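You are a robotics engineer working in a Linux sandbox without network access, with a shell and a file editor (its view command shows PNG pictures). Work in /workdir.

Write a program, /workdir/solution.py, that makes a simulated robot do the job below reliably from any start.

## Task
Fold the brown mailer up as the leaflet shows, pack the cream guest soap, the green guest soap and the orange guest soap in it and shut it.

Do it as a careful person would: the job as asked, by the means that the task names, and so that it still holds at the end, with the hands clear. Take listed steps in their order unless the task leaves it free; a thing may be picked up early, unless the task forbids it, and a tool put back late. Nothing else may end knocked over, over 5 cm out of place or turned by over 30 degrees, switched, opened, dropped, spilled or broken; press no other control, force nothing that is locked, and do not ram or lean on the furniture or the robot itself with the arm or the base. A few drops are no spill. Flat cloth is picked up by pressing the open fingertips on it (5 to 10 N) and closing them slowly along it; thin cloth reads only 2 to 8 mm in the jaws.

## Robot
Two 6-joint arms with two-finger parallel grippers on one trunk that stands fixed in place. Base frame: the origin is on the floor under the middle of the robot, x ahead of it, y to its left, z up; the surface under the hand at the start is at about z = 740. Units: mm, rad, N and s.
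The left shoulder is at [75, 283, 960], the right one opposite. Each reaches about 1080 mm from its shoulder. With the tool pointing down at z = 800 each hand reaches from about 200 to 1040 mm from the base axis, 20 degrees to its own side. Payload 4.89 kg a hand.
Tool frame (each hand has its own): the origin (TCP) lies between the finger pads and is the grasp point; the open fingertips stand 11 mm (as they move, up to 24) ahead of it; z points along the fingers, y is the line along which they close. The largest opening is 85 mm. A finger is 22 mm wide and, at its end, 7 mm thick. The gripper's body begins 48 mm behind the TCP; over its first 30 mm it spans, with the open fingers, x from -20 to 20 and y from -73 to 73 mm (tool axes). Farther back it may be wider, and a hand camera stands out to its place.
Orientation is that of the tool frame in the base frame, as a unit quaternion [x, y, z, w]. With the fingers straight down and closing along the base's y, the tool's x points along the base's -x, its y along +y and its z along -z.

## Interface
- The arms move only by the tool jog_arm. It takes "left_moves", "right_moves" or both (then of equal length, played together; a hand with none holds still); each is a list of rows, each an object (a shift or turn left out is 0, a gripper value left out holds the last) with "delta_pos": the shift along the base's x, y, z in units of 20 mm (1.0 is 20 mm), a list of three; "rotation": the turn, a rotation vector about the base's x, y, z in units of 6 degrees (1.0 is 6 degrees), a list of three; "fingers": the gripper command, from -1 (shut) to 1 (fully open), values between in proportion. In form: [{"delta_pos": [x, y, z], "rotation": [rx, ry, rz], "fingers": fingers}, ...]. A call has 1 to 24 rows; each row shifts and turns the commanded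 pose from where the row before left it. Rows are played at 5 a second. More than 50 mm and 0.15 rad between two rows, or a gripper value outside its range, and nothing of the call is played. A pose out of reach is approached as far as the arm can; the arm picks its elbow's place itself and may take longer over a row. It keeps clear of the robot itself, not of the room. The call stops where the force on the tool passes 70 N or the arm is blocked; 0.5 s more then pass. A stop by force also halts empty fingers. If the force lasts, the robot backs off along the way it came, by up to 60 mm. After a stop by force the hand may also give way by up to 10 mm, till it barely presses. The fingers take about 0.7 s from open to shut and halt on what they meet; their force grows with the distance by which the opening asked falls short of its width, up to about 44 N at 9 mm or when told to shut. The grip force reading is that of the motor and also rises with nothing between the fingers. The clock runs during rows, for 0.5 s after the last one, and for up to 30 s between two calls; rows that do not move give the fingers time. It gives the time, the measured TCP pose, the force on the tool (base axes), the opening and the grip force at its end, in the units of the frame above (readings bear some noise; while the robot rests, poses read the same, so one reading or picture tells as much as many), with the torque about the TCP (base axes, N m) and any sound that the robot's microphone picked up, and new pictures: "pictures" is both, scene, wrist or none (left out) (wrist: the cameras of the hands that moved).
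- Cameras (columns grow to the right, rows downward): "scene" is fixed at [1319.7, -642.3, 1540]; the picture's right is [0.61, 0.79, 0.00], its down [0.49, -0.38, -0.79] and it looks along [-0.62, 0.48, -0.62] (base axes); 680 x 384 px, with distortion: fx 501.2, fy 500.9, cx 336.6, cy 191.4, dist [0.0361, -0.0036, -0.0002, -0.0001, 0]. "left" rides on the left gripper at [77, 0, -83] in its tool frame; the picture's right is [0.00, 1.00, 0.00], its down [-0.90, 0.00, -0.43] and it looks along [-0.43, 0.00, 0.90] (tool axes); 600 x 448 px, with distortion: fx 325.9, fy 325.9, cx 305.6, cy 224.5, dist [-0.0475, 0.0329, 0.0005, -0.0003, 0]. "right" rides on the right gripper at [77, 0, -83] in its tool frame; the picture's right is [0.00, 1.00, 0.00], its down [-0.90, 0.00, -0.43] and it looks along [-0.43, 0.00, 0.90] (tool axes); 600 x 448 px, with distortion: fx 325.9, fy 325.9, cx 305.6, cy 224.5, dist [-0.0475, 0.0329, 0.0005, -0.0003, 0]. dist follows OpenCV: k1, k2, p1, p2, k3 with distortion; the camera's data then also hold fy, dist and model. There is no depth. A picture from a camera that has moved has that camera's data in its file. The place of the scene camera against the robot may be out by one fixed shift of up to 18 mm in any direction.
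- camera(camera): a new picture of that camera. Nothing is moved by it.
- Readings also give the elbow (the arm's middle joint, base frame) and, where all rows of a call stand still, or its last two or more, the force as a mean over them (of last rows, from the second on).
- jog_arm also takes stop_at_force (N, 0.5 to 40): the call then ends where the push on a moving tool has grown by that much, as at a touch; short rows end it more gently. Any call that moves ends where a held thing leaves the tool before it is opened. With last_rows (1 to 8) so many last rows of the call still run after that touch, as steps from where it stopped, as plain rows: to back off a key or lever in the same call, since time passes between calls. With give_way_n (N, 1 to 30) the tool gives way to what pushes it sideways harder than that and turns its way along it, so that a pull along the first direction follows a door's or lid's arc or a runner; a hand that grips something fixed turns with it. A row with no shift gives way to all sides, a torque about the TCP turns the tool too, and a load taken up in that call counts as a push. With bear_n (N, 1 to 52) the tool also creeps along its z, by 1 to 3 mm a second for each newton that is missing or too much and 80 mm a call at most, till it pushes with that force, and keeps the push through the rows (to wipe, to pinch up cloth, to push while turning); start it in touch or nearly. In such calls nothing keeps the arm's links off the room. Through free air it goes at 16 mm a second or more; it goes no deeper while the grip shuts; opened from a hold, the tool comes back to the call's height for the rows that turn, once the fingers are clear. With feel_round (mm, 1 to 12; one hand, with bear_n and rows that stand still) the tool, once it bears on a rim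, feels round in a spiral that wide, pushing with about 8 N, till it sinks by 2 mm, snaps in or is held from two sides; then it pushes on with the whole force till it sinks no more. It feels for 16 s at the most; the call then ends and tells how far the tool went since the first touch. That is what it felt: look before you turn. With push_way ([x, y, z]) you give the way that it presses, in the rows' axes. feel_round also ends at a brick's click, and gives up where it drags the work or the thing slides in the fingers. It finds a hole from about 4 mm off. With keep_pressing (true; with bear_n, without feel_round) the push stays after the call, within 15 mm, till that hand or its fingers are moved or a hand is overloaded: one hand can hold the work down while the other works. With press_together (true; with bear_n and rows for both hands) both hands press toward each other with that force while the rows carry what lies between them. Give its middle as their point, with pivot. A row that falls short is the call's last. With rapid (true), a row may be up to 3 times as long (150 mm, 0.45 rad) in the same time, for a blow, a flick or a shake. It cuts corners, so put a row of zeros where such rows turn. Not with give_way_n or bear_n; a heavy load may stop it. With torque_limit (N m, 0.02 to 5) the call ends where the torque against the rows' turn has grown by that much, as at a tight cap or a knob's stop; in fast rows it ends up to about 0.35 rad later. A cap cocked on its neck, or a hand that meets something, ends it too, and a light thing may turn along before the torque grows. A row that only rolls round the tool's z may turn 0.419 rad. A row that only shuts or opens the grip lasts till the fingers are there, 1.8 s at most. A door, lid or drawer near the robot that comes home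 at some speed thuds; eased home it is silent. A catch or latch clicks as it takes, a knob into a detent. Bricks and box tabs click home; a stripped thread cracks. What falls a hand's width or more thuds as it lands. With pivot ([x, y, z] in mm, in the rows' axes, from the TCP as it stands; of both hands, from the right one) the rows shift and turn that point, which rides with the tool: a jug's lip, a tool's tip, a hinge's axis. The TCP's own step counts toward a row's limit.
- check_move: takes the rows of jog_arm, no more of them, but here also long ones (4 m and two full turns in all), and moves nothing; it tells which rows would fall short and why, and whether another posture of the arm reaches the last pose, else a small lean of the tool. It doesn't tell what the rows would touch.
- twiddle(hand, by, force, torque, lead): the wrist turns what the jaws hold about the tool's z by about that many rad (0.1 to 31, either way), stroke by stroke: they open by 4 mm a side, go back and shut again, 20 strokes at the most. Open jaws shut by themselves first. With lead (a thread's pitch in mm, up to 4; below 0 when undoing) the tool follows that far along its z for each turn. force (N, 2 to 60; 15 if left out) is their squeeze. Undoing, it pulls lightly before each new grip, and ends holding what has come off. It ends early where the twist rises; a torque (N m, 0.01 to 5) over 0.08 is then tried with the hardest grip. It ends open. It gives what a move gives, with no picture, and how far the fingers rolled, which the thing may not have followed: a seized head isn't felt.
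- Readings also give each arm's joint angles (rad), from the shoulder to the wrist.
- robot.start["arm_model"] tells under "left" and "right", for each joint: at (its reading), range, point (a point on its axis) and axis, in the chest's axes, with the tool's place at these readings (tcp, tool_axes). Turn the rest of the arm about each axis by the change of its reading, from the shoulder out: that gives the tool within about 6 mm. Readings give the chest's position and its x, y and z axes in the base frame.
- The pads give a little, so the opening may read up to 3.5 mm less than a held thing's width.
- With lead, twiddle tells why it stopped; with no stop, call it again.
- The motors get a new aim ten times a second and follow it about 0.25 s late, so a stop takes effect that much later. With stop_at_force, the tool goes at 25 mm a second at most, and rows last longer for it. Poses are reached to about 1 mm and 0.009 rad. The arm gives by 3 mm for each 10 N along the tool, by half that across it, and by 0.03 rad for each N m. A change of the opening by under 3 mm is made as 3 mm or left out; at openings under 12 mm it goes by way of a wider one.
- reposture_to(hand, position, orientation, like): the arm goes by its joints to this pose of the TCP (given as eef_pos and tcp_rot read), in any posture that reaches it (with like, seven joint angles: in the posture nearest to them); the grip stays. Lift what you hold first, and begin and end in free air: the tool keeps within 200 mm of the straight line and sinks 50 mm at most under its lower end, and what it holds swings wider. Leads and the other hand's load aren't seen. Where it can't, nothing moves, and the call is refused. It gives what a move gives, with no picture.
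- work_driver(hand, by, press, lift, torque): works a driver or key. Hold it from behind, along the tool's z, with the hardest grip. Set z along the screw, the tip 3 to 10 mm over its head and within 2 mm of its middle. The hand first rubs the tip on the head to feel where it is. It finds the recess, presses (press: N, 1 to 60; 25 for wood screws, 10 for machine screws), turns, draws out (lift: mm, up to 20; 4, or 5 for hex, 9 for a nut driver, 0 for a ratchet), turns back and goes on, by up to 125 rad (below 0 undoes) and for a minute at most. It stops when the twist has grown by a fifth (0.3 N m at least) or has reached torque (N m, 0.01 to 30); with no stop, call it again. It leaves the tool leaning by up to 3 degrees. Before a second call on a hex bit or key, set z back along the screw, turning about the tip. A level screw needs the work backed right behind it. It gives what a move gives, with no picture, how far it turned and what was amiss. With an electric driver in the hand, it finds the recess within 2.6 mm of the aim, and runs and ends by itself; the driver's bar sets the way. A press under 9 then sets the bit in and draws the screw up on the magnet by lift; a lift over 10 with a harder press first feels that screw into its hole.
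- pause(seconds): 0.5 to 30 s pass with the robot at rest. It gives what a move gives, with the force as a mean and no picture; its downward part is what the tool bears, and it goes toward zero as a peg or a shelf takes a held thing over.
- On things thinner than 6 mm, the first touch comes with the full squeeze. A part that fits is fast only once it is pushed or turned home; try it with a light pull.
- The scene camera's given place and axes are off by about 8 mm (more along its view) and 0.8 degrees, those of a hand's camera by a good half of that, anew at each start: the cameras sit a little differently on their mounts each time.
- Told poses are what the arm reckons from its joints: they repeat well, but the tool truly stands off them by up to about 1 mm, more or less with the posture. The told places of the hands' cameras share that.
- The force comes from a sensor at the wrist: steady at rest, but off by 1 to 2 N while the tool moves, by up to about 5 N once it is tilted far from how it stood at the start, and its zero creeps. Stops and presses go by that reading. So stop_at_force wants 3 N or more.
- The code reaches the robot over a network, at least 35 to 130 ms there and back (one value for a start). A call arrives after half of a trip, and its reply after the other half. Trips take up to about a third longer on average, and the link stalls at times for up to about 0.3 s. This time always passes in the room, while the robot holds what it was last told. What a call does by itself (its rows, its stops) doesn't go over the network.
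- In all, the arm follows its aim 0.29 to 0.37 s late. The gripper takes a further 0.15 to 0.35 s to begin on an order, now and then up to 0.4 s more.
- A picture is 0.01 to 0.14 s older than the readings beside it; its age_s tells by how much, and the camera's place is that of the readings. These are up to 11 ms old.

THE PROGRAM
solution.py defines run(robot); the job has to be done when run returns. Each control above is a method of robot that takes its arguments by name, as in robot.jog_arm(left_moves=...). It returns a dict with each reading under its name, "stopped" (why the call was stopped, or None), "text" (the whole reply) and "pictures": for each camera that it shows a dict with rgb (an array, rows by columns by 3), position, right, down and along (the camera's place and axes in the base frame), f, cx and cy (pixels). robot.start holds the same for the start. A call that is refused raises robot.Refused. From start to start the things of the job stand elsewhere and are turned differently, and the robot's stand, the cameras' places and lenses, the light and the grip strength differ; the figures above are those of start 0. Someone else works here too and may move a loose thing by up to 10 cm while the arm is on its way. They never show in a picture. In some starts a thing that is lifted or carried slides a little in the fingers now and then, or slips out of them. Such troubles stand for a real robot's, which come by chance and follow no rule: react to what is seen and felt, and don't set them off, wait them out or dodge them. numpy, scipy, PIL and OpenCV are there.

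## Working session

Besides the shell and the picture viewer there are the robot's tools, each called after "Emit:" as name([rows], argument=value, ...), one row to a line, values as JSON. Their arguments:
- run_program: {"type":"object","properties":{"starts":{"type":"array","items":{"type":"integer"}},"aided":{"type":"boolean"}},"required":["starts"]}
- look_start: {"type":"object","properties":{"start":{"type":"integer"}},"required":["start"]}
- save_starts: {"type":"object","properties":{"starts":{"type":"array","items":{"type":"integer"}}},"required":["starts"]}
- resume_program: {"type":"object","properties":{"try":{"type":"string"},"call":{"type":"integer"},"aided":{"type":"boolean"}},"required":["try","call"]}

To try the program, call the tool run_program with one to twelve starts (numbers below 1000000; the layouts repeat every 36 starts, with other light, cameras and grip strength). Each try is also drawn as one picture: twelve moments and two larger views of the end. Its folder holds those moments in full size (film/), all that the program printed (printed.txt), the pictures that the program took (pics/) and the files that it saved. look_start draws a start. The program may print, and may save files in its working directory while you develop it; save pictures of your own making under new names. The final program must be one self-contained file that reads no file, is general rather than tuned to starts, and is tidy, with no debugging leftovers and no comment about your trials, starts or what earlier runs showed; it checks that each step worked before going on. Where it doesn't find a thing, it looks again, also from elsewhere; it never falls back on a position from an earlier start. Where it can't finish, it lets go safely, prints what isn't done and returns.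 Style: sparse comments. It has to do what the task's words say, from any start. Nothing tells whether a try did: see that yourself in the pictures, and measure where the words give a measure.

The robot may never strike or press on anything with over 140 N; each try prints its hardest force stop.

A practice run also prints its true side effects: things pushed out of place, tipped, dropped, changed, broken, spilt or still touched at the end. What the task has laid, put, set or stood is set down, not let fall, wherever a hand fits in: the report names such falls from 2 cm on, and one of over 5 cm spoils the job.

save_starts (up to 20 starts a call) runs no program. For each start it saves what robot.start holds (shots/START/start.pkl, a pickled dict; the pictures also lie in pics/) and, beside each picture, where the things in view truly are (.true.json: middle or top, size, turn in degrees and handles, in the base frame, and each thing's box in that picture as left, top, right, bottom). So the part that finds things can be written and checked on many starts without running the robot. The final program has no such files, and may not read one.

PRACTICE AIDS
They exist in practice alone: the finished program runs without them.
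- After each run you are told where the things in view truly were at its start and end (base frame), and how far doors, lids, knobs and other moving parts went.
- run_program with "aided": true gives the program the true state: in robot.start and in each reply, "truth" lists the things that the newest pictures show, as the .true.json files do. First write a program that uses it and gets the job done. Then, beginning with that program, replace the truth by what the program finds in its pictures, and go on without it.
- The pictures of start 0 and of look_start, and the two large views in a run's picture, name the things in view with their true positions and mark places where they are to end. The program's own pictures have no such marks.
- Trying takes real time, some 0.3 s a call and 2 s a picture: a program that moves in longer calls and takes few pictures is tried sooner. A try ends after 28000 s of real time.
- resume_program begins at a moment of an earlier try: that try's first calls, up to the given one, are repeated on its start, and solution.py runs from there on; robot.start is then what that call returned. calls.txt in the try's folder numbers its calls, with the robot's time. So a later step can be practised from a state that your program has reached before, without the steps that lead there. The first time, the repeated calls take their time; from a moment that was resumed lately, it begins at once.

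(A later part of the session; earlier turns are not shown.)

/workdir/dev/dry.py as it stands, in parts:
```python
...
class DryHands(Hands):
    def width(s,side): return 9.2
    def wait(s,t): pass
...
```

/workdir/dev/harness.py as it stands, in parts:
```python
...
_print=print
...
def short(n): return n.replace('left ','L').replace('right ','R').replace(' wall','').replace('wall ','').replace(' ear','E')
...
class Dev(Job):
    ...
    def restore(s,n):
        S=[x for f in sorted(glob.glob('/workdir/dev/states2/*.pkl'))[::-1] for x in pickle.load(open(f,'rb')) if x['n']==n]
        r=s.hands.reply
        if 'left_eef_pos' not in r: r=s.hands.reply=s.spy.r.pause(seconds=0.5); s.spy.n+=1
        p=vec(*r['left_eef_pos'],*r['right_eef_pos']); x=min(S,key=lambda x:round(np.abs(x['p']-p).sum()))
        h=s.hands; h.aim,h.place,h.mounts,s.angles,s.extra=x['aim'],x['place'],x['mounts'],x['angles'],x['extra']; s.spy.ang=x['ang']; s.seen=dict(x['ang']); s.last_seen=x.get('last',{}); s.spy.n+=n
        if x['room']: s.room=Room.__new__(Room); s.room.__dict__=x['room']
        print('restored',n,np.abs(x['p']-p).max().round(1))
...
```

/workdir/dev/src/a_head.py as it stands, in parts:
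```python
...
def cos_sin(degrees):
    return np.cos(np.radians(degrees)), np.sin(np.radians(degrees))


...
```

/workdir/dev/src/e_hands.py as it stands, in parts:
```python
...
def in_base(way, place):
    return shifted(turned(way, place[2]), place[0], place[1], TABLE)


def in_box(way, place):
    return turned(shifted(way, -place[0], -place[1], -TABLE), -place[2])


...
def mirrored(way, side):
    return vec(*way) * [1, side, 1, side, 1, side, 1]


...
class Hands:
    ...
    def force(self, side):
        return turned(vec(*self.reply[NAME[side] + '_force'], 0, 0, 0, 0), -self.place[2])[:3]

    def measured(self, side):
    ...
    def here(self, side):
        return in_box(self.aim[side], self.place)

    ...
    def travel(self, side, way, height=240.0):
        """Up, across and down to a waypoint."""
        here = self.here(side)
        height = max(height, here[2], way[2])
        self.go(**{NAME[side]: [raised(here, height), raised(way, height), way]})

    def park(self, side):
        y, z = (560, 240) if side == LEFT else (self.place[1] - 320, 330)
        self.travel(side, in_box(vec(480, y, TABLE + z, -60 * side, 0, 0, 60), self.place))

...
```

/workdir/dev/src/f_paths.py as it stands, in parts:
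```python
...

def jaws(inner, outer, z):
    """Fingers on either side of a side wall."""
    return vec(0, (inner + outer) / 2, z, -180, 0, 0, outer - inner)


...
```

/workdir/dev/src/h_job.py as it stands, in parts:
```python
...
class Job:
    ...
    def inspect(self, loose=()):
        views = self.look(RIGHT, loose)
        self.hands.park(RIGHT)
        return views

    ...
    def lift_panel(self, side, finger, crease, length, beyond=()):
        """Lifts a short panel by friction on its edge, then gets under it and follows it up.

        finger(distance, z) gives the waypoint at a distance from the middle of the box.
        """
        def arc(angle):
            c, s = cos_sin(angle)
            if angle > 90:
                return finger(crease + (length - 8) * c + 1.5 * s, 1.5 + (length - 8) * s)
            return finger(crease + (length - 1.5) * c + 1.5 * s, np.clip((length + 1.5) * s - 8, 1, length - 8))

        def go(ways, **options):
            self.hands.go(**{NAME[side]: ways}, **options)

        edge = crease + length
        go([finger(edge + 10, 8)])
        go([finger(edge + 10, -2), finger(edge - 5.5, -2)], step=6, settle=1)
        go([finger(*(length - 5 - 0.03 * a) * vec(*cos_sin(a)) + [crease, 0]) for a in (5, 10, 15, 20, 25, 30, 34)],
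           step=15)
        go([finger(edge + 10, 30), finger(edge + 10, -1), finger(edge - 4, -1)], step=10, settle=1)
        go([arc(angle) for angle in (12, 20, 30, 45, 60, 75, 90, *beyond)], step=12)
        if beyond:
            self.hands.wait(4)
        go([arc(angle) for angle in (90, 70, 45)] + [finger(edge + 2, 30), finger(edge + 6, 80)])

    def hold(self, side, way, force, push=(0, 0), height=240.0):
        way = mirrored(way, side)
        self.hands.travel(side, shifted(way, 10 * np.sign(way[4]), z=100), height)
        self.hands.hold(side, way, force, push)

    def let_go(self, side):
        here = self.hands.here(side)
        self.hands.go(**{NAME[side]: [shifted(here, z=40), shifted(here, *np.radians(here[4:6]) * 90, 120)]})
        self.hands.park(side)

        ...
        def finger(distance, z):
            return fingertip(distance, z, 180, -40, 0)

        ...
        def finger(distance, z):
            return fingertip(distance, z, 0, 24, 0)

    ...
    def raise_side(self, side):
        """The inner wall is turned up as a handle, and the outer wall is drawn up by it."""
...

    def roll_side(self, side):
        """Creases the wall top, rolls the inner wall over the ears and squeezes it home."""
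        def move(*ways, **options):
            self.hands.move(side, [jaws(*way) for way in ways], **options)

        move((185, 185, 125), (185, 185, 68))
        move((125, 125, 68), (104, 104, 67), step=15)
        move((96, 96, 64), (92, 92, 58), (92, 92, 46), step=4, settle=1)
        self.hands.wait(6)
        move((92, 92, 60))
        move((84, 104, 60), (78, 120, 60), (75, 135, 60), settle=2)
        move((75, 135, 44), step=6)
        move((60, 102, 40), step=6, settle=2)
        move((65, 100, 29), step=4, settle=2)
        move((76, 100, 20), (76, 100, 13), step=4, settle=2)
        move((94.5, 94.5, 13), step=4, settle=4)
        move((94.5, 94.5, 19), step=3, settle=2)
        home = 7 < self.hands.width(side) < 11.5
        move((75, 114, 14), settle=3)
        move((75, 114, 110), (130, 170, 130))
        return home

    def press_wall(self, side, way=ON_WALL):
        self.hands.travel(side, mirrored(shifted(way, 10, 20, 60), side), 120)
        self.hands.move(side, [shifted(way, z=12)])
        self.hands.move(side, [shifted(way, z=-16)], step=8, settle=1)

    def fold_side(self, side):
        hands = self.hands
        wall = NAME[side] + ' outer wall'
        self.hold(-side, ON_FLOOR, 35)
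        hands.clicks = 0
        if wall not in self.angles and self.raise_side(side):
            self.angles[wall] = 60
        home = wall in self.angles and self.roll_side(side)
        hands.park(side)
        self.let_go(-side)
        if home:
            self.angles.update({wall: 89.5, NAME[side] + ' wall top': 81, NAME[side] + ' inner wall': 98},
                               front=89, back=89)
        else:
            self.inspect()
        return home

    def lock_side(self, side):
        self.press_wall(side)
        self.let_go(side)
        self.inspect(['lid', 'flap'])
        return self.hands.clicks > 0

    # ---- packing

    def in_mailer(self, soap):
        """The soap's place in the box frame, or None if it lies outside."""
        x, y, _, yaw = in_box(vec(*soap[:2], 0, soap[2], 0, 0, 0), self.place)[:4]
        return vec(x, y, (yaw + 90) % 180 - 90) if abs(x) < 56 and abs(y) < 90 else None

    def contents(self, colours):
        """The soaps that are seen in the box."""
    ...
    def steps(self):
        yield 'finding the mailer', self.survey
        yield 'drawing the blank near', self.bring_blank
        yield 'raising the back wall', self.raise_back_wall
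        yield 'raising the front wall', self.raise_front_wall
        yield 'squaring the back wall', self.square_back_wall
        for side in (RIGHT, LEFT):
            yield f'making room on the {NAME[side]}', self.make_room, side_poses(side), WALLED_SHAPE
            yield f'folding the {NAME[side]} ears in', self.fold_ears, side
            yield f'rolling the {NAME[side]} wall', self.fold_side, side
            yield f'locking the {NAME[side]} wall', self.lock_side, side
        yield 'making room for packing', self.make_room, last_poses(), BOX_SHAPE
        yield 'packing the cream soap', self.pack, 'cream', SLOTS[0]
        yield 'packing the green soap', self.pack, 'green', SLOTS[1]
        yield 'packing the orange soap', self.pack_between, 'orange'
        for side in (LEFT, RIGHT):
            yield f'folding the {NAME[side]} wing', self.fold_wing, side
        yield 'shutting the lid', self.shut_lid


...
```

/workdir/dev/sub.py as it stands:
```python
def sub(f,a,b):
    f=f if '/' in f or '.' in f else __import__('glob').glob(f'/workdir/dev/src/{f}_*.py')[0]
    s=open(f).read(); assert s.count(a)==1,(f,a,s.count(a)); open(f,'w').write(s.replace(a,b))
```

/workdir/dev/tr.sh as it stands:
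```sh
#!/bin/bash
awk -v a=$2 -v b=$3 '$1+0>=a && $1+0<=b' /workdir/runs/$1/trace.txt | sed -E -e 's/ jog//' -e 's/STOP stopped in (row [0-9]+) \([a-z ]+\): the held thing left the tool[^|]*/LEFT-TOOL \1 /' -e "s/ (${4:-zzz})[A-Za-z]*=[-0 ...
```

```bash
cd /workdir && dev/tr.sh 052_start33 20 27 'L|R' 150; dev/tr.sh 052_start33 68 73 'L|R|back' 150;  dev/tr.sh 052_start33 140 145 'L|back|front|RbackE|RfrontE' 170; dev/tr.sh 052_start0 21 25 'L|R' 150; dev/tr.sh 052_start2 21 25 'L|R' 150; dev/tr.sh 052_start2 91 95 'L|R|back' 150; dev/tr.sh 052_start2 173 177 'L|back|front|RbackE|RfrontE' 170; cat dev/dry.py
```

```text
20 t=35 l[-150 60 6 -45 -1 31] w0.0 F(-2 1 39) R[-285 40 70 0 -0 0] w0.0 F(-0 0 0)  |  d=[ 1.3 -3.6 -0.7]
21 t=36 l[-150 60 6 -45 -1 31] w0.0 F(-2 1 39) R[-285 39 8 0 -0 0] w0.0 F(-0 0 -0)  |  d=[ 1.3 -3.6 -0.7]
22 t=38 l[-150 60 6 -45 -1 31] w0.0 F(-0 1 37) R[-275 40 0 0 1 0] w0.0 F(-21 -1 12)  |  d=[ 1.3 -3.6 -0.7]
23 t=40 l[-149 60 6 -45 -1 31] w0.0 F(3 -0 37) R[-269 39 21 0 1 0] w0.0 F(-21 -3 4)  | flap=27 d=[ 3.3 -1.6  0.3]
24 t=43 l[-149 60 6 -45 -1 31] w0.0 F(3 -0 37) R[-274 40 -0 0 0 0] w0.0 F(-11 0 6)  | flap=7 d=[ 3.3 -1.6  0.3]
25 t=45 l[-149 60 6 -45 -1 31] w0.0 F(3 -0 37) R[-231 40 38 0 -0 -0] w0.0 F(-4 1 2)  | flap=87 d=[ 3.3 -1.6  0.3]
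26 t=47 l[-149 60 6 -45 -1 31] w0.0 F(2 0 38) R[-280 40 80 0 -0 -0] w0.0 F(-0 0 -0)  | flap=42 d=[ 3.3 -1.6  0.3]
27 t=51 l[-149 60 6 -45 -1 31] w0.0 F(2 0 38) R[-229 35 15 90 -0 0] w59.9 F(-0 0 0)  | flap=42 d=[ 3.3 -1.6  0.3]
68 t=162 l[-23 67 6 -90 -11 26] w0.0 F(-12 5 43) R[130 24 8 0 0 -0] w0.0 F(0 -0 0)  | flap=24 d=[-0.3 -1.7 -0.9]
69 t=164 l[-23 67 6 -90 -11 26] w0.0 F(-11 5 43) R[120 23 0 0 -1 0] w0.0 F(14 1 1)  | d=[-0.3 -1.7 -0.9]
70 t=166 l[-23 67 6 -90 -11 26] w0.0 F(-12 4 43) R[112 22 28 0 -1 0] w0.0 F(15 -2 2)  | front=31 d=[-1.3 -1.7 -0.9]
71 t=169 l[-23 67 6 -90 -11 26] w0.0 F(-11 4 42) R[119 23 0 0 -0 0] w0.0 F(6 0 3)  | front=10 d=[-1.3 -2.7 -0.9]
72 t=172 l[-22 67 6 -90 -11 26] w0.0 F(-11 3 42) R[72 23 43 0 -0 -0] w0.0 F(4 1 1)  | front=87 d=[-1.3 -2.7 -0.9]
73 t=175 l[-22 67 6 -90 -11 26] w0.0 F(-10 3 42) R[127 24 79 0 0 -0] w0.0 F(0 0 -1)  | front=42 flap=24 d=[-1.3 -2.7 -0.9]
140 t=364 l[4 36 3 -90 7 6] w0.0 F(-5 5 35) R[-1 -221 0 90 0 1] w0.0 F(-1 -21 6)  | d=[ 1.1 -1.4 -0. ]
141 t=366 l[5 37 3 -90 7 5] w0.0 F(-4 6 35) R[-1 -211 29 90 0 1] w0.0 F(-4 -19 9)  | Rinner=23 Rtop=12 d=[ 1.1 -0.4 -0. ]
142 t=369 l[5 37 3 -90 7 6] w0.0 F(-4 7 35) R[-1 -220 -0 90 0 1] w0.0 F(-0 -12 2)  | Rinner=7 d=[ 1.1 -0.4 -0. ]
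143 t=372 l[5 37 3 -90 7 6] w0.0 F(-4 6 35) R[-1 -156 41 90 -0 0] w0.0 F(1 -2 0)  | Rinner=96 Rtop=12 Router=6 d=[ 1.1 -0.4 -0. ]
144 pau t=377 l[5 37 3 -90 7 6] w0.0 F(-4 6 35) r[-1 -156 41 90 -0 0] w0.0 F(0 -2 0)  | Rinner=96 Rtop=11 Router=7 d=[ 1.1 -0.4 -0. ]
145 t=379 l[5 37 3 -90 7 6] w0.0 F(-4 6 35) R[-2 -225 80 90 0 0] w0.0 F(-0 0 -1)  | Rinner=54 d=[ 1.1 -0.4 -0. ]
21 t=35 l[-150 60 7 -45 -1 31] w0.0 F(0 -2 43) R[-284 40 8 0 -0 0] w0.0 F(-0 -1 0)  |  d=[ 2.8 -0.1  0.3]
22 t=37 l[-150 60 7 -45 -1 31] w0.0 F(1 -3 42) R[-274 40 -0 -0 1 0] w0.0 F(-18 -2 8)  |  d=[ 2.8 -0.1  0.3]
23 t=39 l[-149 60 7 -45 -1 31] w0.0 F(4 -1 41) R[-268 40 22 0 1 0] w0.0 F(-21 -2 5)  | flap=29 d=[ 3.8 -0.1  0.3]
24 t=42 l[-149 60 7 -45 -1 31] w0.0 F(3 -2 42) R[-273 40 -0 0 0 0] w0.0 F(-9 0 4)  | flap=8 d=[ 3.8 -0.1  0.3]
25 t=44 l[-149 60 7 -45 -1 31] w0.0 F(3 -2 43) R[-231 40 38 0 0 0] w0.0 F(-4 -0 1)  | flap=87 d=[ 3.8 -0.1  0.3]
21 t=34 l[-151 60 6 -45 -1 31] w0.0 F(-1 1 38) R[-285 41 8 -0 -0 -0] w0.0 F(-0 -1 0)  |  d=[-0.6 -0.5  0.1]
22 t=36 l[-151 60 6 -45 -1 31] w0.0 F(1 1 37) R[-277 41 0 0 1 -0] w0.0 F(-23 -3 11)  |  d=[-0.6 -0.5  0.1]
23 t=38 l[-149 60 6 -45 -1 31] w0.0 F(5 0 36) R[-270 40 23 0 1 0] w0.0 F(-23 -2 6)  | flap=30 d=[1.4 0.5 0.1]
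24 t=41 l[-149 60 6 -45 -1 31] w0.0 F(4 1 37) R[-275 40 -0 0 1 0] w0.0 F(-15 -2 5)  | flap=8 d=[1.4 0.5 0.1]
25 t=43 l[-149 60 6 -45 -1 31] w0.0 F(3 0 38) R[-231 40 39 0 0 -0] w0.0 F(-5 0 2)  | flap=90 d=[1.4 0.5 0.1]
91 t=219 l[-22 65 6 -90 -11 26] w0.0 F(-14 3 43) R[129 23 8 0 -0 -0] w0.0 F(-1 -0 0)  | flap=25 d=[-2.1 -1.3  0.1]
92 t=221 l[-22 65 6 -90 -11 26] w0.0 F(-14 3 43) R[118 23 0 0 -1 -0] w0.0 F(14 0 3)  | d=[-2.1 -1.3  0.1]
93 t=223 l[-22 65 6 -90 -10 26] w0.0 F(-14 3 43) R[110 22 27 0 -1 -0] w0.0 F(14 -3 3)  | front=32 d=[-3.1 -1.3 -0.9]
94 t=225 l[-22 65 6 -90 -11 26] w0.0 F(-13 3 43) R[116 23 -0 0 -0 -0] w0.0 F(7 0 3)  | front=10 d=[-3.1 -1.3 -0.9]
95 t=228 l[-22 65 6 -90 -11 26] w0.0 F(-13 3 43) R[69 22 44 0 -0 -0] w0.0 F(3 -0 1)  | front=86 d=[-3.1 -1.3 -0.9]
173 t=434 l[7 36 3 -90 7 5] w0.0 F(-5 3 37) R[-4 -219 0 90 0 1] w0.0 F(-1 -18 2)  | d=[-0.   0.5 -0. ]
174 t=437 l[7 36 3 -90 7 5] w0.0 F(-5 4 37) R[-4 -210 29 90 0 1] w0.0 F(-2 -16 8)  | Rinner=20 Rtop=14 d=[ 1.   1.5 -0. ]
175 t=439 l[7 36 3 -90 7 5] w0.0 F(-5 4 37) R[-4 -219 1 90 0 1] w0.0 F(0 -12 1)  | Rinner=5 d=[ 1.   1.5 -0. ]
176 t=443 l[7 36 3 -90 7 5] w0.0 F(-5 3 37) R[-4 -156 43 90 0 0] w0.0 F(-0 -2 1)  | Rinner=92 Rtop=12 Router=7 d=[ 1.   1.5 -0. ]
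177 pau t=447 l[7 36 3 -90 7 5] w0.0 F(-4 3 37) r[-4 -156 43 90 0 0] w0.0 F(-1 -2 0)  | Rinner=92 Rtop=12 Router=7 d=[ 1.   1.5 -0. ]
import sys; sys.path.insert(0,'/workdir/dev')
import kin, model as M
exec(open('/workdir/dev/harness.py').read())
L=pickle.load(open('/workdir/dev/layouts.pkl','rb'))
SO={}
def find_soap(v,c,*a): return 1,SO[c]
class Fake:
    start=dict(left_eef_pos=[632,349,1025],left_tcp_rot=[0,1,0,0],right_eef_pos=[626,-137,1073],right_tcp_rot=[0,1,0,0],left_grip_width=85,right_grip_width=85)
def arm(side,w):
    P,R=tool_pose(w); R=R.as_matrix(); A=kin.ik(NAME[side],P,R); z=R[:,2]
    c=kin.caps(A)+[(P-95*z,P-55*z,40),(P-83*z+77*R[:,0],P-100*z+60*R[:,0],28)]
    A['pts']=np.vstack([kin.segpts(a,b) for a,b,r in c]); A['r']=np.repeat([r for a,b,r in c],12); return A
class DryHands(Hands):
    def width(s,side): return 9.2
    def wait(s,t): pass
    def view(s,side): return None
    def hold(s,side,way,force,push=(0,0)): s.go(**{NAME[side]:[shifted(way,z=14),way]})
    def play(s,todo,carrying,options):
        for i in range(max(map(len,todo.values()))):
            for side,ws in todo.items(): s.aim[side]=ws[i]
            s.job.check(list(todo)); s.job.rows+=1
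        s.clicks+=1; return True
class Dry(Job):
    rows=0
    def __init__(s,k):
        super().__init__(Fake); s.hands=DryHands(Fake); s.hands.job=s; s.l=l=L[k]; s.worst={}; s.pl=[]; s.k=k; s.step=''
        s.hands.place=vec(*l['m'],0); s.hands.aim={LEFT:vec(632,349,1140,0,0,0,85),RIGHT:vec(626,-137,1140,0,0,0,85)}
        C=l['C']; tray=np.vstack([np.linspace(C[a],C[b],40) for a,b in((0,1),(1,3),(3,2),(2,0))])
        leaf=np.vstack([np.linspace(l['leaf']+[-d,0],l['leaf']+[-d,-250],80) for d in range(0,190,20)])
        s.room=Room(l['m'][0]-430,np.vstack([tray,leaf]),s.place)
    def refit(s,*a,**k): return True
    def spot_soap(s,colour,near): s.view_from(LEFT,in_box(within_reach(vec(max(near[0]-20,330),min(near[1],480),TABLE+300,0,0,0,85)),s.place)); return SO[colour]
    def holding_soap(s): return True
    def stands(s,v,name,least): s.angles[name]=88; return True
    def pinch(s,side,ways): s.hands.go(**{NAME[side]:ways}); return True
    def note(s,what,v,info=''):
        k=(s.step,what)
        if v<s.worst.get(k,(1e9,))[0]: s.worst[k]=(v,info)
    def check(s,sides):
        h=s.hands; A={side:arm(side,h.aim[side]) for side in NAME}
        d=np.linalg.norm(A[1]['pts'][:,None]-A[-1]['pts'][None],axis=2)-A[1]['r'][:,None]-A[-1]['r'][None]
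        i,j=np.unravel_index(d.argmin(),d.shape)
        s.note('arms',d.min(),f'{i//12},{j//12} L{h.here(1).round()} R{h.here(-1).round()}')
        for side in sides:
            w=h.aim[side]; hd,st,_=arm_joints(side,w); n=NAME[side][0]; info=n+str(h.here(side).round())
            s.note('reach',817-st,info); s.note('near',st-118,info); s.note('wrist',175-abs(w[3]-hd),info)
            if side==RIGHT:
                p=A[side]['pts']; lf=s.l['leaf']; tent=np.vstack([np.linspace((f,0),(-124,265),40) for f in(0,-190)])+[lf[0],TABLE]
                s.note('leaflet',(np.hypot(cKDTree(tent).query(p[:,[0,2]])[0],np.maximum(p[:,1]-lf[1],0))-A[side]['r']).min(),info)
            if s.tall and s.angles.get('back',0)>40 and h.here(side)[2]<260:
                P=np.vstack(list(M.placed(h.here(side)).values()))[::3]; F=panel_frames(s.angles)
                for nm in ('lid','flap','left wing','right wing'):
                    g=np.array(PANELS[nm][3],float); c=g.mean(0); q=np.vstack([c+(rim(g,8)[0]-c)*f for f in(1,.75,.5,.25)])
                    s.note('touch '+nm,cKDTree(on_panel(F[nm],q,1.5)).query(P,distance_upper_bound=50)[0].min(),info)
    def do(s,name,*a):
        s.step=name+(str(a[0]) if len(a)==1 else ''); return getattr(s,name)(*a)
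LIM={'arms':22,'reach':8,'near':15,'wrist':2.5,'leaflet':22}
def dry(k,flow,tall=False):
    j=Dry(k); j.tall=tall; flow(j); return j
def report(ks,flow,tall=False):
    W={}
    for k in ks:
        j=dry(k,flow,tall)
        for key,(v,info) in j.worst.items(): W.setdefault(key,[]).append((v,k,info))
    for key,v in W.items():
        v.sort(); bad=[x[1] for x in v if x[0]<LIM.get(key[1],8)]
        if bad: print(*key,round(v[0][0]),v[0][2],'starts',bad if len(bad)<len(ks) else 'all')
    print('rows',j.rows)
def flow(j):
    j.step='calib'; j.look(RIGHT,ways=ROUND)
    if 'late' in sys.argv: j.hands.park(1); j.hands.park(-1); j.angles.update(back=88,flap=25)
    for s in () if 'late' in sys.argv else ('bring_blank','raise_back_wall','raise_front_wall','square_back_wall'): j.do(s)
    for side in (RIGHT,LEFT):
        j.do('make_room',side_poses(side),WALLED_SHAPE); j.pl.append(j.place[:2]-[j.room.edge,0]); 'late' in sys.argv or (j.do('fold_ears',side), j.do('fold_side',side))
    j.angles.update(lid=1); j.do('make_room',last_poses(),BOX_SHAPE); 'places' in sys.argv and print(j.k,*j.pl,j.place[:2]-[j.room.edge,0],end=' | ')
    l=j.l; d=vec(np.cos(l['a']),np.sin(l['a'])); n=vec(d[1],-d[0]); j.last_seen=dict.fromkeys(SOAPS,j.room.tray)
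    for c,o,sl in zip(SOAPS,(-74,0,74) if j.k%2 else (74,0,-74),SLOTS):
        SO[c]=vec(*(l['tray']+o*n),np.degrees(l['a'])); j.do('pack',c,sl)
    j.hands.park(LEFT)
    j.do('fold_wing',LEFT); j.do('fold_wing',RIGHT); j.do('shut_lid')
if __name__=='__main__':
    np.set_printoptions(precision=0)
    ks=[int(a) for a in sys.argv[1:] if a.isdigit()] or range(36)
    report(ks,flow,'tall' in sys.argv)
```

```bash
cd /workdir && cat > solution.py <<'E'
exec(open('/workdir/dev/harness.py').read())
def run(robot):
    j=Dev(robot); j.restore(133); h=j.hands; side=RIGHT
    h.aim[RIGHT]=in_base(mirrored(jaws(94.5,94.5,13),side),h.place)
    def st(t): A=j.spy.ang; _print(t,h.force(side).round(),h.width(side),in_box(h.measured(side),h.place)[:3],*[f'{short(k)}={A[k]:.1f}' for k in ('right outer wall','right wall top','right inner wall','front','back')],h.clicks)
    for z in (8,3,-2,-7):
        h.move(side,[jaws(94.5,94.5,z)],step=3,settle=2); st(z)
    h.move(side,[jaws(94.5,94.5,10)],step=5,settle=2); st('up')
    h.move(side,[jaws(75,114,10)],settle=3); st('open')
    h.wait(10); st('wait')
E
```

```text
(no output)
```

Emit:
resume_program(try="052_start33", call=163, aided=true)

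```text
start 33: the program ran to its end; ended at 443 s after 7 calls; force stops 0; side effects: parcel is still touched; picture: runs/053_start33/film.png
truly, at the start (base frame, mm): brown mailer middle [892.0, -267.0, 741.0], turned 89.0 degrees; cream guest soap middle [958.0, 118.0, 755.0], turned 77.0 degrees; brown mailer inside top [888.0, -267.0, 743.0], turned 89.0 degrees; green guest soap middle [886.0, 137.0, 755.0], turned 72.0 degrees; orange guest soap middle [815.0, 156.0, 755.0], turned 76.0 degrees; brown mailer tuck flap middle [650.0, -264.0, 741.0], turned to -0.0 degrees (shut 90.0, open 0.0); brown mailer lid middle [728.0, -265.0, 741.0], turned to -0.0 degrees (shut 90.0, open 0.0); brown mailer left lid wing middle [725.0, -372.0, 741.0], turned to 0.0 degrees (shut 90.0, open 0.0); guest soap tray middle [886.0, 137.0, 746.0], turned 75.0 degrees; brown mailer right lid wing middle [728.0, -159.0, 741.0], turned to 0.0 degrees (shut 90.0, open 0.0); brown mailer back wall middle [809.0, -266.0, 741.0], turned to -0.0 degrees (shut 90.0, open 0.0); brown mailer left back ear middle [809.0, -386.0, 741.0], turned to 0.0 degrees (shut 90.0, open 0.0); brown mailer right back ear middle [812.0, -147.0, 741.0], turned to 0.0 degrees (shut 90.0, open 0.0)
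truly, at the end (base frame, mm): brown mailer middle [586.0, 7.0, 741.0], turned 90.0 degrees; cream guest soap middle [958.0, 118.0, 755.0], turned 77.0 degrees; brown mailer inside top [582.0, 7.0, 743.0], turned 90.0 degrees; green guest soap middle [886.0, 137.0, 755.0], turned 72.0 degrees; orange guest soap middle [815.0, 156.0, 755.0], turned 76.0 degrees; brown mailer left inner wall middle [585.0, -84.0, 770.0], turned to 99.9 degrees (shut 90.0, open 0.0); brown mailer left outer wall middle [585.0, -91.0, 768.0], turned to 89.6 degrees (shut 90.0, open 0.0); brown mailer left wall top middle [585.0, -88.0, 795.0], turned to 79.2 degrees (shut 90.0, open 0.0); brown mailer left front ear middle [618.0, -88.0, 768.0], turned to 89.5 degrees (shut 90.0, open 0.0); brown mailer front wall middle [643.0, 7.0, 768.0], turned to 87.9 degrees (shut 90.0, open 0.0); brown mailer back wall middle [528.0, 7.0, 768.0], turned to 87.9 degrees (shut 90.0, open 0.0); brown mailer right outer wall middle [586.0, 132.0, 742.0], turned to 0.2 degrees (shut 90.0, open 0.0); brown mailer right front ear middle [649.0, 126.0, 766.0], turned to -12.6 degrees (shut 90.0, open 0.0); brown mailer left lid wing middle [525.0, -99.0, 851.0], turned to 0.1 degrees (shut 90.0, open 0.0); brown mailer right back ear middle [522.0, 126.0, 766.0], turned to -15.1 degrees (shut 90.0, open 0.0); brown mailer lid middle [526.0, 7.0, 849.0], turned to 0.5 degrees (shut 90.0, open 0.0)
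truly, parts that move: brown mailer tuck flap turns from 90 (shut) to 0 (open) degrees: -0 at the start, -0 to 90.1 on the way, 24.4 at the end; brown mailer lid turns from 90 (shut) to 0 (open) degrees: -0 at the start, -0.3 to 11.2 on the way, 0.5 at the end; brown mailer left lid wing turns from 90 (shut) to 0 (open) degrees: 0 at the start, 0 to 0.1 on the way, 0.1 at the end; brown mailer right lid wing turns from 90 (shut) to 0 (open) degrees: 0 at the start, -21.4 to 1.1 on the way, -8.9 at the end; brown mailer back wall turns from 90 (shut) to 0 (open) degrees: -0 at the start, -0.1 to 149.7 on the way, 87.9 at the end; brown mailer left back ear turns from 90 (shut) to 0 (open) degrees: 0 at the start, -34.2 to 155 on the way, 89.5 at the end; brown mailer right back ear turns from 90 (shut) to 0 (open) degrees: 0 at the start, -34.2 to 0.4 on the way, -15.1 at the end; brown mailer right outer wall turns from 90 (shut) to 0 (open) degrees: -0 at the start, -0.2 to 0.6 on the way, 0.2 at the end
8 [-4. -7. 16.] 9.2 [ -0.3 -96.   14.3] Router=90.4 Rtop=70.4 Rinner=109.7 front=83.6 back=83.6 0
3 [-7. -8. 25.] 9.2 [ -0.  -95.9  13.3] Router=90.4 Rtop=79.6 Rinner=100.8 front=84.5 back=84.4 2
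-2 [-6. -7. 29.] 9.2 [  0.8 -95.8  10.1] Router=90.4 Rtop=80.1 Rinner=100.4 front=86.8 back=86.8 2
-7 [-10.  -9.  41.] 9.2 [  0.9 -95.8  10.1] Router=90.4 Rtop=80.2 Rinner=100.3 front=86.9 back=86.9 2
up [ 2. -4.  3.] 9.2 [  0.9 -95.9  10.1] Router=90.0 Rtop=80.2 Rinner=100.2 front=86.9 back=86.9 2
open [-0.  0. -0.] 38.1 [  0.3 -94.3  10.1] Router=89.5 Rtop=79.2 Rinner=99.9 front=87.5 back=87.5 2
wait [ 0.  0. -0.] 38.1 [  0.3 -94.3  10.1] Router=89.6 Rtop=79.2 Rinner=99.9 front=87.9 back=87.9 2
```

```bash
cd /workdir && python3 - <<'E'
import sys,re; sys.path.insert(0,'dev')
from sub import sub
s=open('dev/src/h_job.py').read()
a=s.index('    def roll_side'); b=s.index('    def press_wall')
s=s[:a]+'''    def crease_top(self, side):
        """Pushes the raised side over and presses just inside the wall top's crease."""
        def move(*ways, **options):
            self.hands.move(side, [jaws(y, y, z) for y, z in ways], **options)

        move((185, 125), (185, 68))
        move((125, 68), (104, 67), step=15)
        move((96, 64), (92, 58), (92, 46), step=4, settle=1)
        self.hands.wait(6)
        move((94, 62), (115, 72), (135, 100), step=12)

    def roll_side(self, side):
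        """One finger rights the outer wall, the other rolls the inner wall over the ears; the tabs click home."""
        hands = self.hands

        def move(*ways, **options):
            hands.move(side, [jaws(*way) for way in ways], **options)

        hands.travel(side, mirrored(jaws(103, 172, 100, 25), side), 100)
        move((100, 169, 50, 25), (80, 125, 51, 25), (68, 102, 47, 25), step=8)
        move((60, 102, 40), (65, 100, 29), (76, 100, 20), (76, 100, 13), step=5, settle=1)
        clicks = hands.clicks
        move((94.5, 94.5, 13), step=4, settle=4)
        if hands.width(side) > 11:
            move((94.5, 94.5, 19), step=3, settle=2)
        for z in (0, -6):
            if hands.width(side) < 11 and hands.clicks < clicks + 2:
                move((94.5, 94.5, z), step=3, settle=3)
        move((94.5, 94.5, 11), (75, 114, 12), settle=3)
        move((75, 114, 110), (130, 170, 130))
        return hands.clicks > clicks

'''+s[b:]
a=s.index('    def fold_side'); b=s.index('    # ---- packing')
s=s[:a]+'''    def fold_side(self, side):
        hands = self.hands
        wall, top, inner = (f'{NAME[side]} {name}' for name in ('outer wall', 'wall top', 'inner wall'))
        self.hold(-side, ON_FLOOR, 35)
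        if wall not in self.angles and self.raise_side(side):
            self.angles.update({wall: 50, top: 50, inner: 55})
            self.crease_top(side)
        locked = wall in self.angles and self.roll_side(side)
        hands.park(side)
        self.let_go(-side)
        if locked:
            self.angles.update({wall: 89.5, top: 80, inner: 99}, front=88, back=88)
        self.inspect(['lid', 'flap'])
        return locked

'''+s[b:]
open('dev/src/h_job.py','w').write(s)
sub('h',"""            yield f'locking the {NAME[side]} wall', self.lock_side, side
""","")
sub('f','''def jaws(inner, outer, z):
    """Fingers on either side of a side wall."""
    return vec(0, (inner + outer) / 2, z, -180, 0, 0, outer - inner)
''','''def jaws(inner, outer, z, lean=0):
    """Fingers on either side of a side wall."""
    return vec(0, (inner + outer) / 2, z, -180, 0, lean, (outer - inner) / cos_sin(lean)[0])
''')
sub('h','''        edge = crease + length
        go([finger(edge + 10, 8)])
        go([finger(edge + 10, -2), finger(edge - 5.5, -2)], step=6, settle=1)
        go([finger(*(length - 5 - 0.03 * a) * vec(*cos_sin(a)) + [crease, 0]) for a in (5, 10, 15, 20, 25, 30, 34)],
           step=15)
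        go([finger(edge + 10, 30), finger(edge + 10, -1), finger(edge - 4, -1)], step=10, settle=1)
''','''        def push():
            return (self.hands.force(side) - rest) @ (finger(1, 0) - finger(0, 0))[:3]

        edge, deeper = crease + length, 0.0
        go([finger(edge + 12, 8)], settle=1)
        rest = self.hands.force(side)
        for force in (20, 24, 28):
            go([finger(edge + 10, -2), finger(edge - 5.5 - deeper, -2)], step=6, settle=1)
            deeper = np.clip(deeper + (force - push()) / 2.8, -5, 8)
            go([finger(*(length - 5.5 - deeper - 0.02 * a) * vec(*cos_sin(a)) + [crease, -2 * (a == 0)])
                for a in (0, 0, 5, 10, 15, 20, 25, 30, 34)], step=15)
            lifted = push() > 5
            go([finger(edge + 12, 30), finger(edge + 12, 8)], step=15)
            if lifted:
                break
        go([finger(edge + 10, -1), finger(edge - 4 - min(deeper, 2), -1)], step=10, settle=1)
''')
E
cat > solution.py <<'E'
exec(open('/workdir/dev/harness.py').read())
def run(robot):
    j=Dev(robot); j.restore(133); h=j.hands; side=RIGHT; h.aim={s:h.measured(s) for s in NAME}
    if h.here(LEFT)[2]>100: j.hold(LEFT,ON_FLOOR,35)
    else:
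        h.aim[RIGHT]=in_base(mirrored(jaws(92,92,46),side),h.place); h.move(side,[jaws(y,y,z) for y,z in ((94, 62), (115, 72), (135, 100))],step=12)
    go=h.go
    def one(left=None,right=None,**k):
        for w in right or []: go(right=[w],**{**k,'settle':max(1,k.get('settle',0))})
        if left: go(left=left,**k)
    h.go=one
    _print(j.roll_side(side)); h.go=go; h.wait(8)
E
```

```text
(no output)
```

Emit:
resume_program(try="052_start33", call=169, aided=true)

```text
start 33: the program ran to its end; ended at 492 s after 24 calls; force stops 0; side effects: parcel is still touched; picture: runs/054_start33/film.png
truly, at the start (base frame, mm): brown mailer middle [892.0, -267.0, 741.0], turned 89.0 degrees; cream guest soap middle [958.0, 118.0, 755.0], turned 77.0 degrees; brown mailer inside top [888.0, -267.0, 743.0], turned 89.0 degrees; green guest soap middle [886.0, 137.0, 755.0], turned 72.0 degrees; orange guest soap middle [815.0, 156.0, 755.0], turned 76.0 degrees; brown mailer tuck flap middle [650.0, -264.0, 741.0], turned to -0.0 degrees (shut 90.0, open 0.0); brown mailer lid middle [728.0, -265.0, 741.0], turned to -0.0 degrees (shut 90.0, open 0.0); brown mailer left lid wing middle [725.0, -372.0, 741.0], turned to 0.0 degrees (shut 90.0, open 0.0); guest soap tray middle [886.0, 137.0, 746.0], turned 75.0 degrees; brown mailer right lid wing middle [728.0, -159.0, 741.0], turned to 0.0 degrees (shut 90.0, open 0.0); brown mailer back wall middle [809.0, -266.0, 741.0], turned to -0.0 degrees (shut 90.0, open 0.0); brown mailer left back ear middle [809.0, -386.0, 741.0], turned to 0.0 degrees (shut 90.0, open 0.0); brown mailer right back ear middle [812.0, -147.0, 741.0], turned to 0.0 degrees (shut 90.0, open 0.0)
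truly, at the end (base frame, mm): brown mailer middle [586.0, 8.0, 741.0], turned 90.0 degrees; cream guest soap middle [958.0, 118.0, 755.0], turned 77.0 degrees; brown mailer inside top [582.0, 8.0, 743.0], turned 90.0 degrees; green guest soap middle [886.0, 137.0, 755.0], turned 72.0 degrees; orange guest soap middle [815.0, 156.0, 755.0], turned 76.0 degrees; brown mailer front wall middle [644.0, 7.0, 768.0], turned to 87.9 degrees (shut 90.0, open 0.0); brown mailer back wall middle [529.0, 8.0, 768.0], turned to 87.9 degrees (shut 90.0, open 0.0); brown mailer left lid wing middle [524.0, -98.0, 851.0], turned to 0.1 degrees (shut 90.0, open 0.0); brown mailer right outer wall middle [587.0, 133.0, 742.0], turned to 0.2 degrees (shut 90.0, open 0.0); brown mailer right front ear middle [650.0, 126.0, 766.0], turned to -12.6 degrees (shut 90.0, open 0.0); brown mailer right back ear middle [523.0, 127.0, 766.0], turned to -15.1 degrees (shut 90.0, open 0.0); brown mailer left wall top middle [585.0, -88.0, 795.0], turned to 78.9 degrees (shut 90.0, open 0.0); brown mailer lid middle [525.0, 8.0, 849.0], turned to -1.0 degrees (shut 90.0, open 0.0); brown mailer right wall top middle [587.0, 162.0, 742.0], turned to -0.5 degrees (shut 90.0, open 0.0); brown mailer right lid wing middle [522.0, 114.0, 850.0], turned to -8.8 degrees (shut 90.0, open 0.0); brown mailer left inner wall middle [585.0, -84.0, 770.0], turned to 100.2 degrees (shut 90.0, open 0.0)
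truly, parts that move: brown mailer tuck flap turns from 90 (shut) to 0 (open) degrees: -0 at the start, -0 to 24.4 on the way, 24.4 at the end; brown mailer lid turns from 90 (shut) to 0 (open) degrees: -0 at the start, -1.1 to 0.7 on the way, -1 at the end; brown mailer left lid wing turns from 90 (shut) to 0 (open) degrees: 0 at the start, 0 to 0.1 on the way, 0.1 at the end; brown mailer right lid wing turns from 90 (shut) to 0 (open) degrees: 0 at the start, -8.8 to 0 on the way, -8.8 at the end; brown mailer back wall turns from 90 (shut) to 0 (open) degrees: -0 at the start, -0 to 87.9 on the way, 87.9 at the end; brown mailer left back ear turns from 90 (shut) to 0 (open) degrees: 0 at the start, 0 to 0 on the way, 0 at the end; brown mailer right back ear turns from 90 (shut) to 0 (open) degrees: 0 at the start, -15.1 to 0 on the way, -15.1 at the end; brown mailer left inner wall turns from 90 (shut) to 0 (open) degrees: 109.9 at the start, 63.6 to 110.9 on the way, 100.2 at the end
True
```

Emit:
resume_program(try="052_start33", call=155, aided=true)

```text
start 33: the program crashed; ended at 436 s after 15 calls; force stops 1, the hardest at 78 N; side effects: parcel is still touched; parcel left front ear is still touched; parcel left back ear is still touched; parcel left roll is still touched; parcel left inner is still touched; picture: runs/055_start33/film.png
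truly, at the start (base frame, mm): brown mailer middle [892.0, -267.0, 741.0], turned 89.0 degrees; cream guest soap middle [958.0, 118.0, 755.0], turned 77.0 degrees; brown mailer inside top [888.0, -267.0, 743.0], turned 89.0 degrees; green guest soap middle [886.0, 137.0, 755.0], turned 72.0 degrees; orange guest soap middle [815.0, 156.0, 755.0], turned 76.0 degrees; brown mailer tuck flap middle [650.0, -264.0, 741.0], turned to -0.0 degrees (shut 90.0, open 0.0); brown mailer lid middle [728.0, -265.0, 741.0], turned to -0.0 degrees (shut 90.0, open 0.0); brown mailer left lid wing middle [725.0, -372.0, 741.0], turned to 0.0 degrees (shut 90.0, open 0.0); guest soap tray middle [886.0, 137.0, 746.0], turned 75.0 degrees; brown mailer right lid wing middle [728.0, -159.0, 741.0], turned to 0.0 degrees (shut 90.0, open 0.0); brown mailer back wall middle [809.0, -266.0, 741.0], turned to -0.0 degrees (shut 90.0, open 0.0); brown mailer left back ear middle [809.0, -386.0, 741.0], turned to 0.0 degrees (shut 90.0, open 0.0); brown mailer right back ear middle [812.0, -147.0, 741.0], turned to 0.0 degrees (shut 90.0, open 0.0)
truly, at the end (base frame, mm): brown mailer middle [587.0, 8.0, 742.0], turned 90.0 degrees; cream guest soap middle [958.0, 118.0, 755.0], turned 77.0 degrees; brown mailer inside top [583.0, 8.0, 743.0], turned 90.0 degrees; green guest soap middle [886.0, 137.0, 755.0], turned 72.0 degrees; orange guest soap middle [815.0, 156.0, 755.0], turned 76.0 degrees; brown mailer left wall top middle [587.0, -92.0, 792.0], turned to -140.0 degrees (shut 90.0, open 0.0); brown mailer left outer wall middle [587.0, -90.0, 768.0], turned to 90.3 degrees (shut 90.0, open 0.0); brown mailer left inner wall middle [587.0, -90.0, 815.0], turned to 149.2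 degrees (shut 90.0, open 0.0); brown mailer left back ear middle [552.0, -87.0, 769.0], turned to 89.7 degrees (shut 90.0, open 0.0); brown mailer left front ear middle [622.0, -87.0, 770.0], turned to 89.7 degrees (shut 90.0, open 0.0); brown mailer front wall middle [646.0, 8.0, 768.0], turned to 82.9 degrees (shut 90.0, open 0.0); brown mailer back wall middle [527.0, 8.0, 768.0], turned to 83.3 degrees (shut 90.0, open 0.0); brown mailer left lid wing middle [519.0, -98.0, 850.0], turned to 0.1 degrees (shut 90.0, open 0.0); brown mailer right outer wall middle [586.0, 133.0, 742.0], turned to 0.2 degrees (shut 90.0, open 0.0); brown mailer right front ear middle [651.0, 127.0, 766.0], turned to -12.6 degrees (shut 90.0, open 0.0); brown mailer right back ear middle [520.0, 127.0, 766.0], turned to -15.1 degrees (shut 90.0, open 0.0)
truly, parts that move: brown mailer tuck flap turns from 90 (shut) to 0 (open) degrees: -0 at the start, -0 to 90.1 on the way, 24.4 at the end; brown mailer lid turns from 90 (shut) to 0 (open) degrees: -0 at the start, -0.3 to 11.2 on the way, 0.7 at the end; brown mailer left lid wing turns from 90 (shut) to 0 (open) degrees: 0 at the start, 0 to 0.1 on the way, 0.1 at the end; brown mailer right lid wing turns from 90 (shut) to 0 (open) degrees: 0 at the start, -21.4 to 1.1 on the way, -8.9 at the end; brown mailer back wall turns from 90 (shut) to 0 (open) degrees: -0 at the start, -0.1 to 149.7 on the way, 83.3 at the end; brown mailer left back ear turns from 90 (shut) to 0 (open) degrees: 0 at the start, -34.2 to 155 on the way, 89.7 at the end; brown mailer right back ear turns from 90 (shut) to 0 (open) degrees: 0 at the start, -34.2 to 0.4 on the way, -15.1 at the end; brown mailer right outer wall turns from 90 (shut) to 0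 (open) degrees: -0 at the start, -0.2 to 0.6 on the way, 0.2 at the end
Traceback (most recent call last):
  File "solution.py", line 12, in run
    _print(j.roll_side(side)); h.go=go; h.wait(8)
           ~~~~~~~~~~~^^^^^^
  File "/workdir/dev/src/h_job.py", line 305, in roll_side
    move((94.5, 94.5, z), step=3, settle=3)
    ~~~~^^^^^^^^^^^^^^^^^^^^^^^^^^^^^^^^^^^
  File "/workdir/dev/src/h_job.py", line 294, in move
    hands.move(side, [jaws(*way) for way in ways], **options)
    ~~~~~~~~~~^^^^^^^^^^^^^^^^^^^^^^^^^^^^^^^^^^^^^^^^^^^^^^^
  File "/workdir/dev/src/e_hands.py", line 107, in move
    return self.go(**{NAME[side]: [mirrored(way, side) for way in ways]}, **options)
           ~~~~~~~^^^^^^^^^^^^^^^^^^^^^^^^^^^^^^^^^^^^^^^^^^^^^^^^^^^^^^^^^^^^^^^^^^
  File "solution.py", line 9, in one
    for w in right or []: go(right=[w],**{**k,'settle':max(1,k.get('settle',0))})
                          ~~^^^^^^^^^^^^^^^^^^^^^^^^^^^^^^^^^^^^^^^^^^^^^^^^^^^^^
  File "/workdir/dev/src/e_hands.py", line 120, in go
    return self.play({side: ways + ways[-1:] * settle for side, ways in todo.items()}, carrying, options)
           ~~~~~~~~~^^^^^^^^^^^^^^^^^^^^^^^^^^^^^^^^^^^^^^^^^^^^^^^^^^^^^^^^^^^^^^^^^^^^^^^^^^^^^^^^^^^^^
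  File "/workdir/dev/src/e_hands.py", line 141, in play
    raise Blocked(stop)
<run_path>.Blocked: stopped in row 3 (right hand): the force on the tool passed its limit at 78 N (the readings are from after the stop); the commanded pose is now the measured one
```

```bash
cd /workdir && dev/tr.sh 054_start33 139 200 'L|flap|lid' | sed -E 's/l\[[^)]*\)//; s/ d=.*//'; echo; dev/tr.sh 055_start33 134 200 'L|flap|lid' | sed -E 's/l\[[^)]*\)//; s/ d=.*//'
```

```text
139 t=452  R[-0 -136 326 180 -0 -25] w75.6 F(-1 -0 0)  | front=84 back=84 RfrontE=86 Rinner=64
140 t=455  R[0 -138 101 180 -0 -25] w75.6 F(-0 -0 0)  | front=84 Rtop=48 Rinner=64 back=84 Router=52 RfrontE=86
141 t=457  R[-0 -135 51 180 -0 -25] w75.6 F(-0 0 1)  | Rtop=48 Rinner=64 Router=52 front=84 RfrontE=86 back=84
142 t=459  R[-0 -106 58 180 -0 -25] w49.3 F(0 -1 0)  | Rinner=64 Rtop=48 Router=59 RfrontE=86 front=84 back=84
143 t=460  R[1 -87 49 180 -0 -25] w37.2 F(-1 -2 0)  | Rtop=48 Rinner=64 Router=86 RfrontE=89 front=84 back=84
144 t=462  R[0 -81 40 180 -0 -0] w41.2 F(0 -1 -1)  | Rtop=52 Rinner=68 Router=88 RfrontE=89 front=84 back=84
145 t=464  R[0 -83 32 180 -0 0] w34.7 F(-0 -2 1)  | Rtop=58 Rinner=78 Router=90 RfrontE=90 front=84 back=84
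146 t=466  R[0 -90 23 180 0 0] w22.7 F(0 -1 1)  LEFT-TOOL row 3 | Rtop=69 Rinner=89 Router=90 RfrontE=90 front=83 back=84
147 t=467  R[1 -89 21 180 -0 0] w23.2 F(0 -3 4)  | Rtop=69 Rinner=89 Router=90 RfrontE=90 front=83 back=83
148 t=468 L[6 35 3 -90 7 6] w0.0 F(-4 2 38) r[1 -89 21 180 -0 0] w23.2 F(2 -3 2)  | Rtop=69 Rinner=89 Router=90 RfrontE=90 front=83 back=83
149 t=470  R[1 -89 15 180 -0 0] w23.2 F(0 -5 4)  | Rinner=90 Router=90 Rtop=70 RfrontE=90 front=83 back=83
150 t=472  R[1 -96 15 180 -0 0] w9.2 F(0 -7 2)  | Rinner=111 Router=90 Rtop=69 RfrontE=90 front=83 back=83
151 t=474  R[1 -96 12 180 -0 0] w9.2 F(-5 -8 24)  | Rinner=102 Router=90 Rtop=79 RfrontE=90 front=83 back=83
152 t=476  R[2 -95 11 180 -0 0] w9.2 F(-9 -12 40) heard: click, click | Rinner=101 Router=90 Rtop=80 RfrontE=90 front=84 back=84
153 t=478  R[1 -95 11 180 -0 0] w9.2 F(1 -7 0)  | Rinner=100 Router=90 Rtop=80 RfrontE=90 front=87 back=87
154 t=481  R[1 -94 11 180 -0 -0] w38.1 F(-0 0 -0)  | Rinner=100 Router=90 Rtop=79 RfrontE=90 front=88 back=88
155 t=482  R[0 -95 111 180 -0 -0] w38.1 F(0 0 -1)  | front=88 back=88 Rtop=79 Rinner=100 Router=90 RfrontE=90
156 t=484  R[-1 -150 130 180 -0 -0] w38.1 F(0 1 -0)  | front=88 back=88 Rtop=79 Rinner=100
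157 pau t=492  r[-0 -149 130 180 -0 -0] w38.1 F(0 1 -0)  | front=88 back=88 Rtop=79 Rinner=100

134 t=412  R[-1 -134 100 180 -0 0] w0.0 F(-0 0 -1)  | Rinner=24 front=83 Rtop=47 back=84 Router=52 RbackE=92 RfrontE=86
135 t=413  R[-1 -134 100 180 -0 0] w0.0 F(-0 0 -0)  | Rinner=24 front=83 back=84 Rtop=47 Router=52 RbackE=92 RfrontE=86
136 t=414  R[-1 -133 91 180 -0 -25] w76.4 F(-0 -0 0)  | Rinner=24 front=83 Rtop=47 back=84 Router=52 RbackE=92 RfrontE=86
137 t=416  R[-1 -137 100 180 -0 -25] w76.4 F(-0 -0 0)  | Rinner=24 front=83 Rtop=47 back=84 Router=52 RbackE=92 RfrontE=86
138 t=418  R[-1 -135 51 180 -0 -25] w76.4 F(-0 -0 0)  | Rinner=25 Rtop=47 Router=46 RbackE=92 front=83 RfrontE=86 back=84
139 t=420  R[-1 -106 59 180 -0 -25] w50.7 F(1 -3 4)  | Rinner=25 Rtop=43 Router=58 RbackE=92 RfrontE=86 front=83 back=84
140 t=422  R[-0 -86 55 180 -0 -25] w41.2 F(-2 -3 13)  | Rinner=45 Rtop=-22 Router=89 RbackE=92 RfrontE=89 front=83 back=84
141 t=424  R[-1 -81 40 180 -0 0] w41.7 F(0 -1 -1)  | Rinner=28 Router=89 RbackE=92 RfrontE=89 front=83 back=84
142 t=425  R[-1 -83 37 180 -0 0] w35.3 F(-3 -2 15)  | Rtop=-2 Rinner=28 Router=90 RbackE=92 RfrontE=90 front=83 back=84
143 t=427  R[-0 -88 37 180 -0 1] w25.5 F(-7 -0 35)  | Rtop=-6 Rinner=27 Router=90 RbackE=92 RfrontE=90 front=83 back=84
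144 t=429  R[-0 -90 24 180 -0 1] w25.2 F(-6 -8 27)  | Rtop=-135 Router=92 Rinner=155 RbackE=109 RfrontE=107 front=83 back=83
145 t=431  R[-0 -98 26 180 -0 -0] w11.5 F(-7 -16 27)  | Rtop=-140 Router=90 Rinner=152 RbackE=90 RfrontE=90 front=83 back=83
146 t=432  R[-0 -99 26 180 -0 -0] w9.5 F(-2 -16 22)  | Rtop=-140 Router=90 Rinner=150 RbackE=90 RfrontE=90 front=83 back=83
147 t=435  R[1 -98 26 180 -1 -0] w9.2 F(-10 -20 54)  | Rtop=-140 Router=90 Rinner=150 RbackE=90 RfrontE=90 front=83 back=84
148 t=436  R[2 -98 27 180 -1 -1] w9.2 F(-0 -1 1)  STOP stopped in row 3 (right hand): the force on the tool passed its limit at 78 N (the reading | Rtop=-140 Router=90 Rinner=149 RbackE=90 RfrontE=9
```

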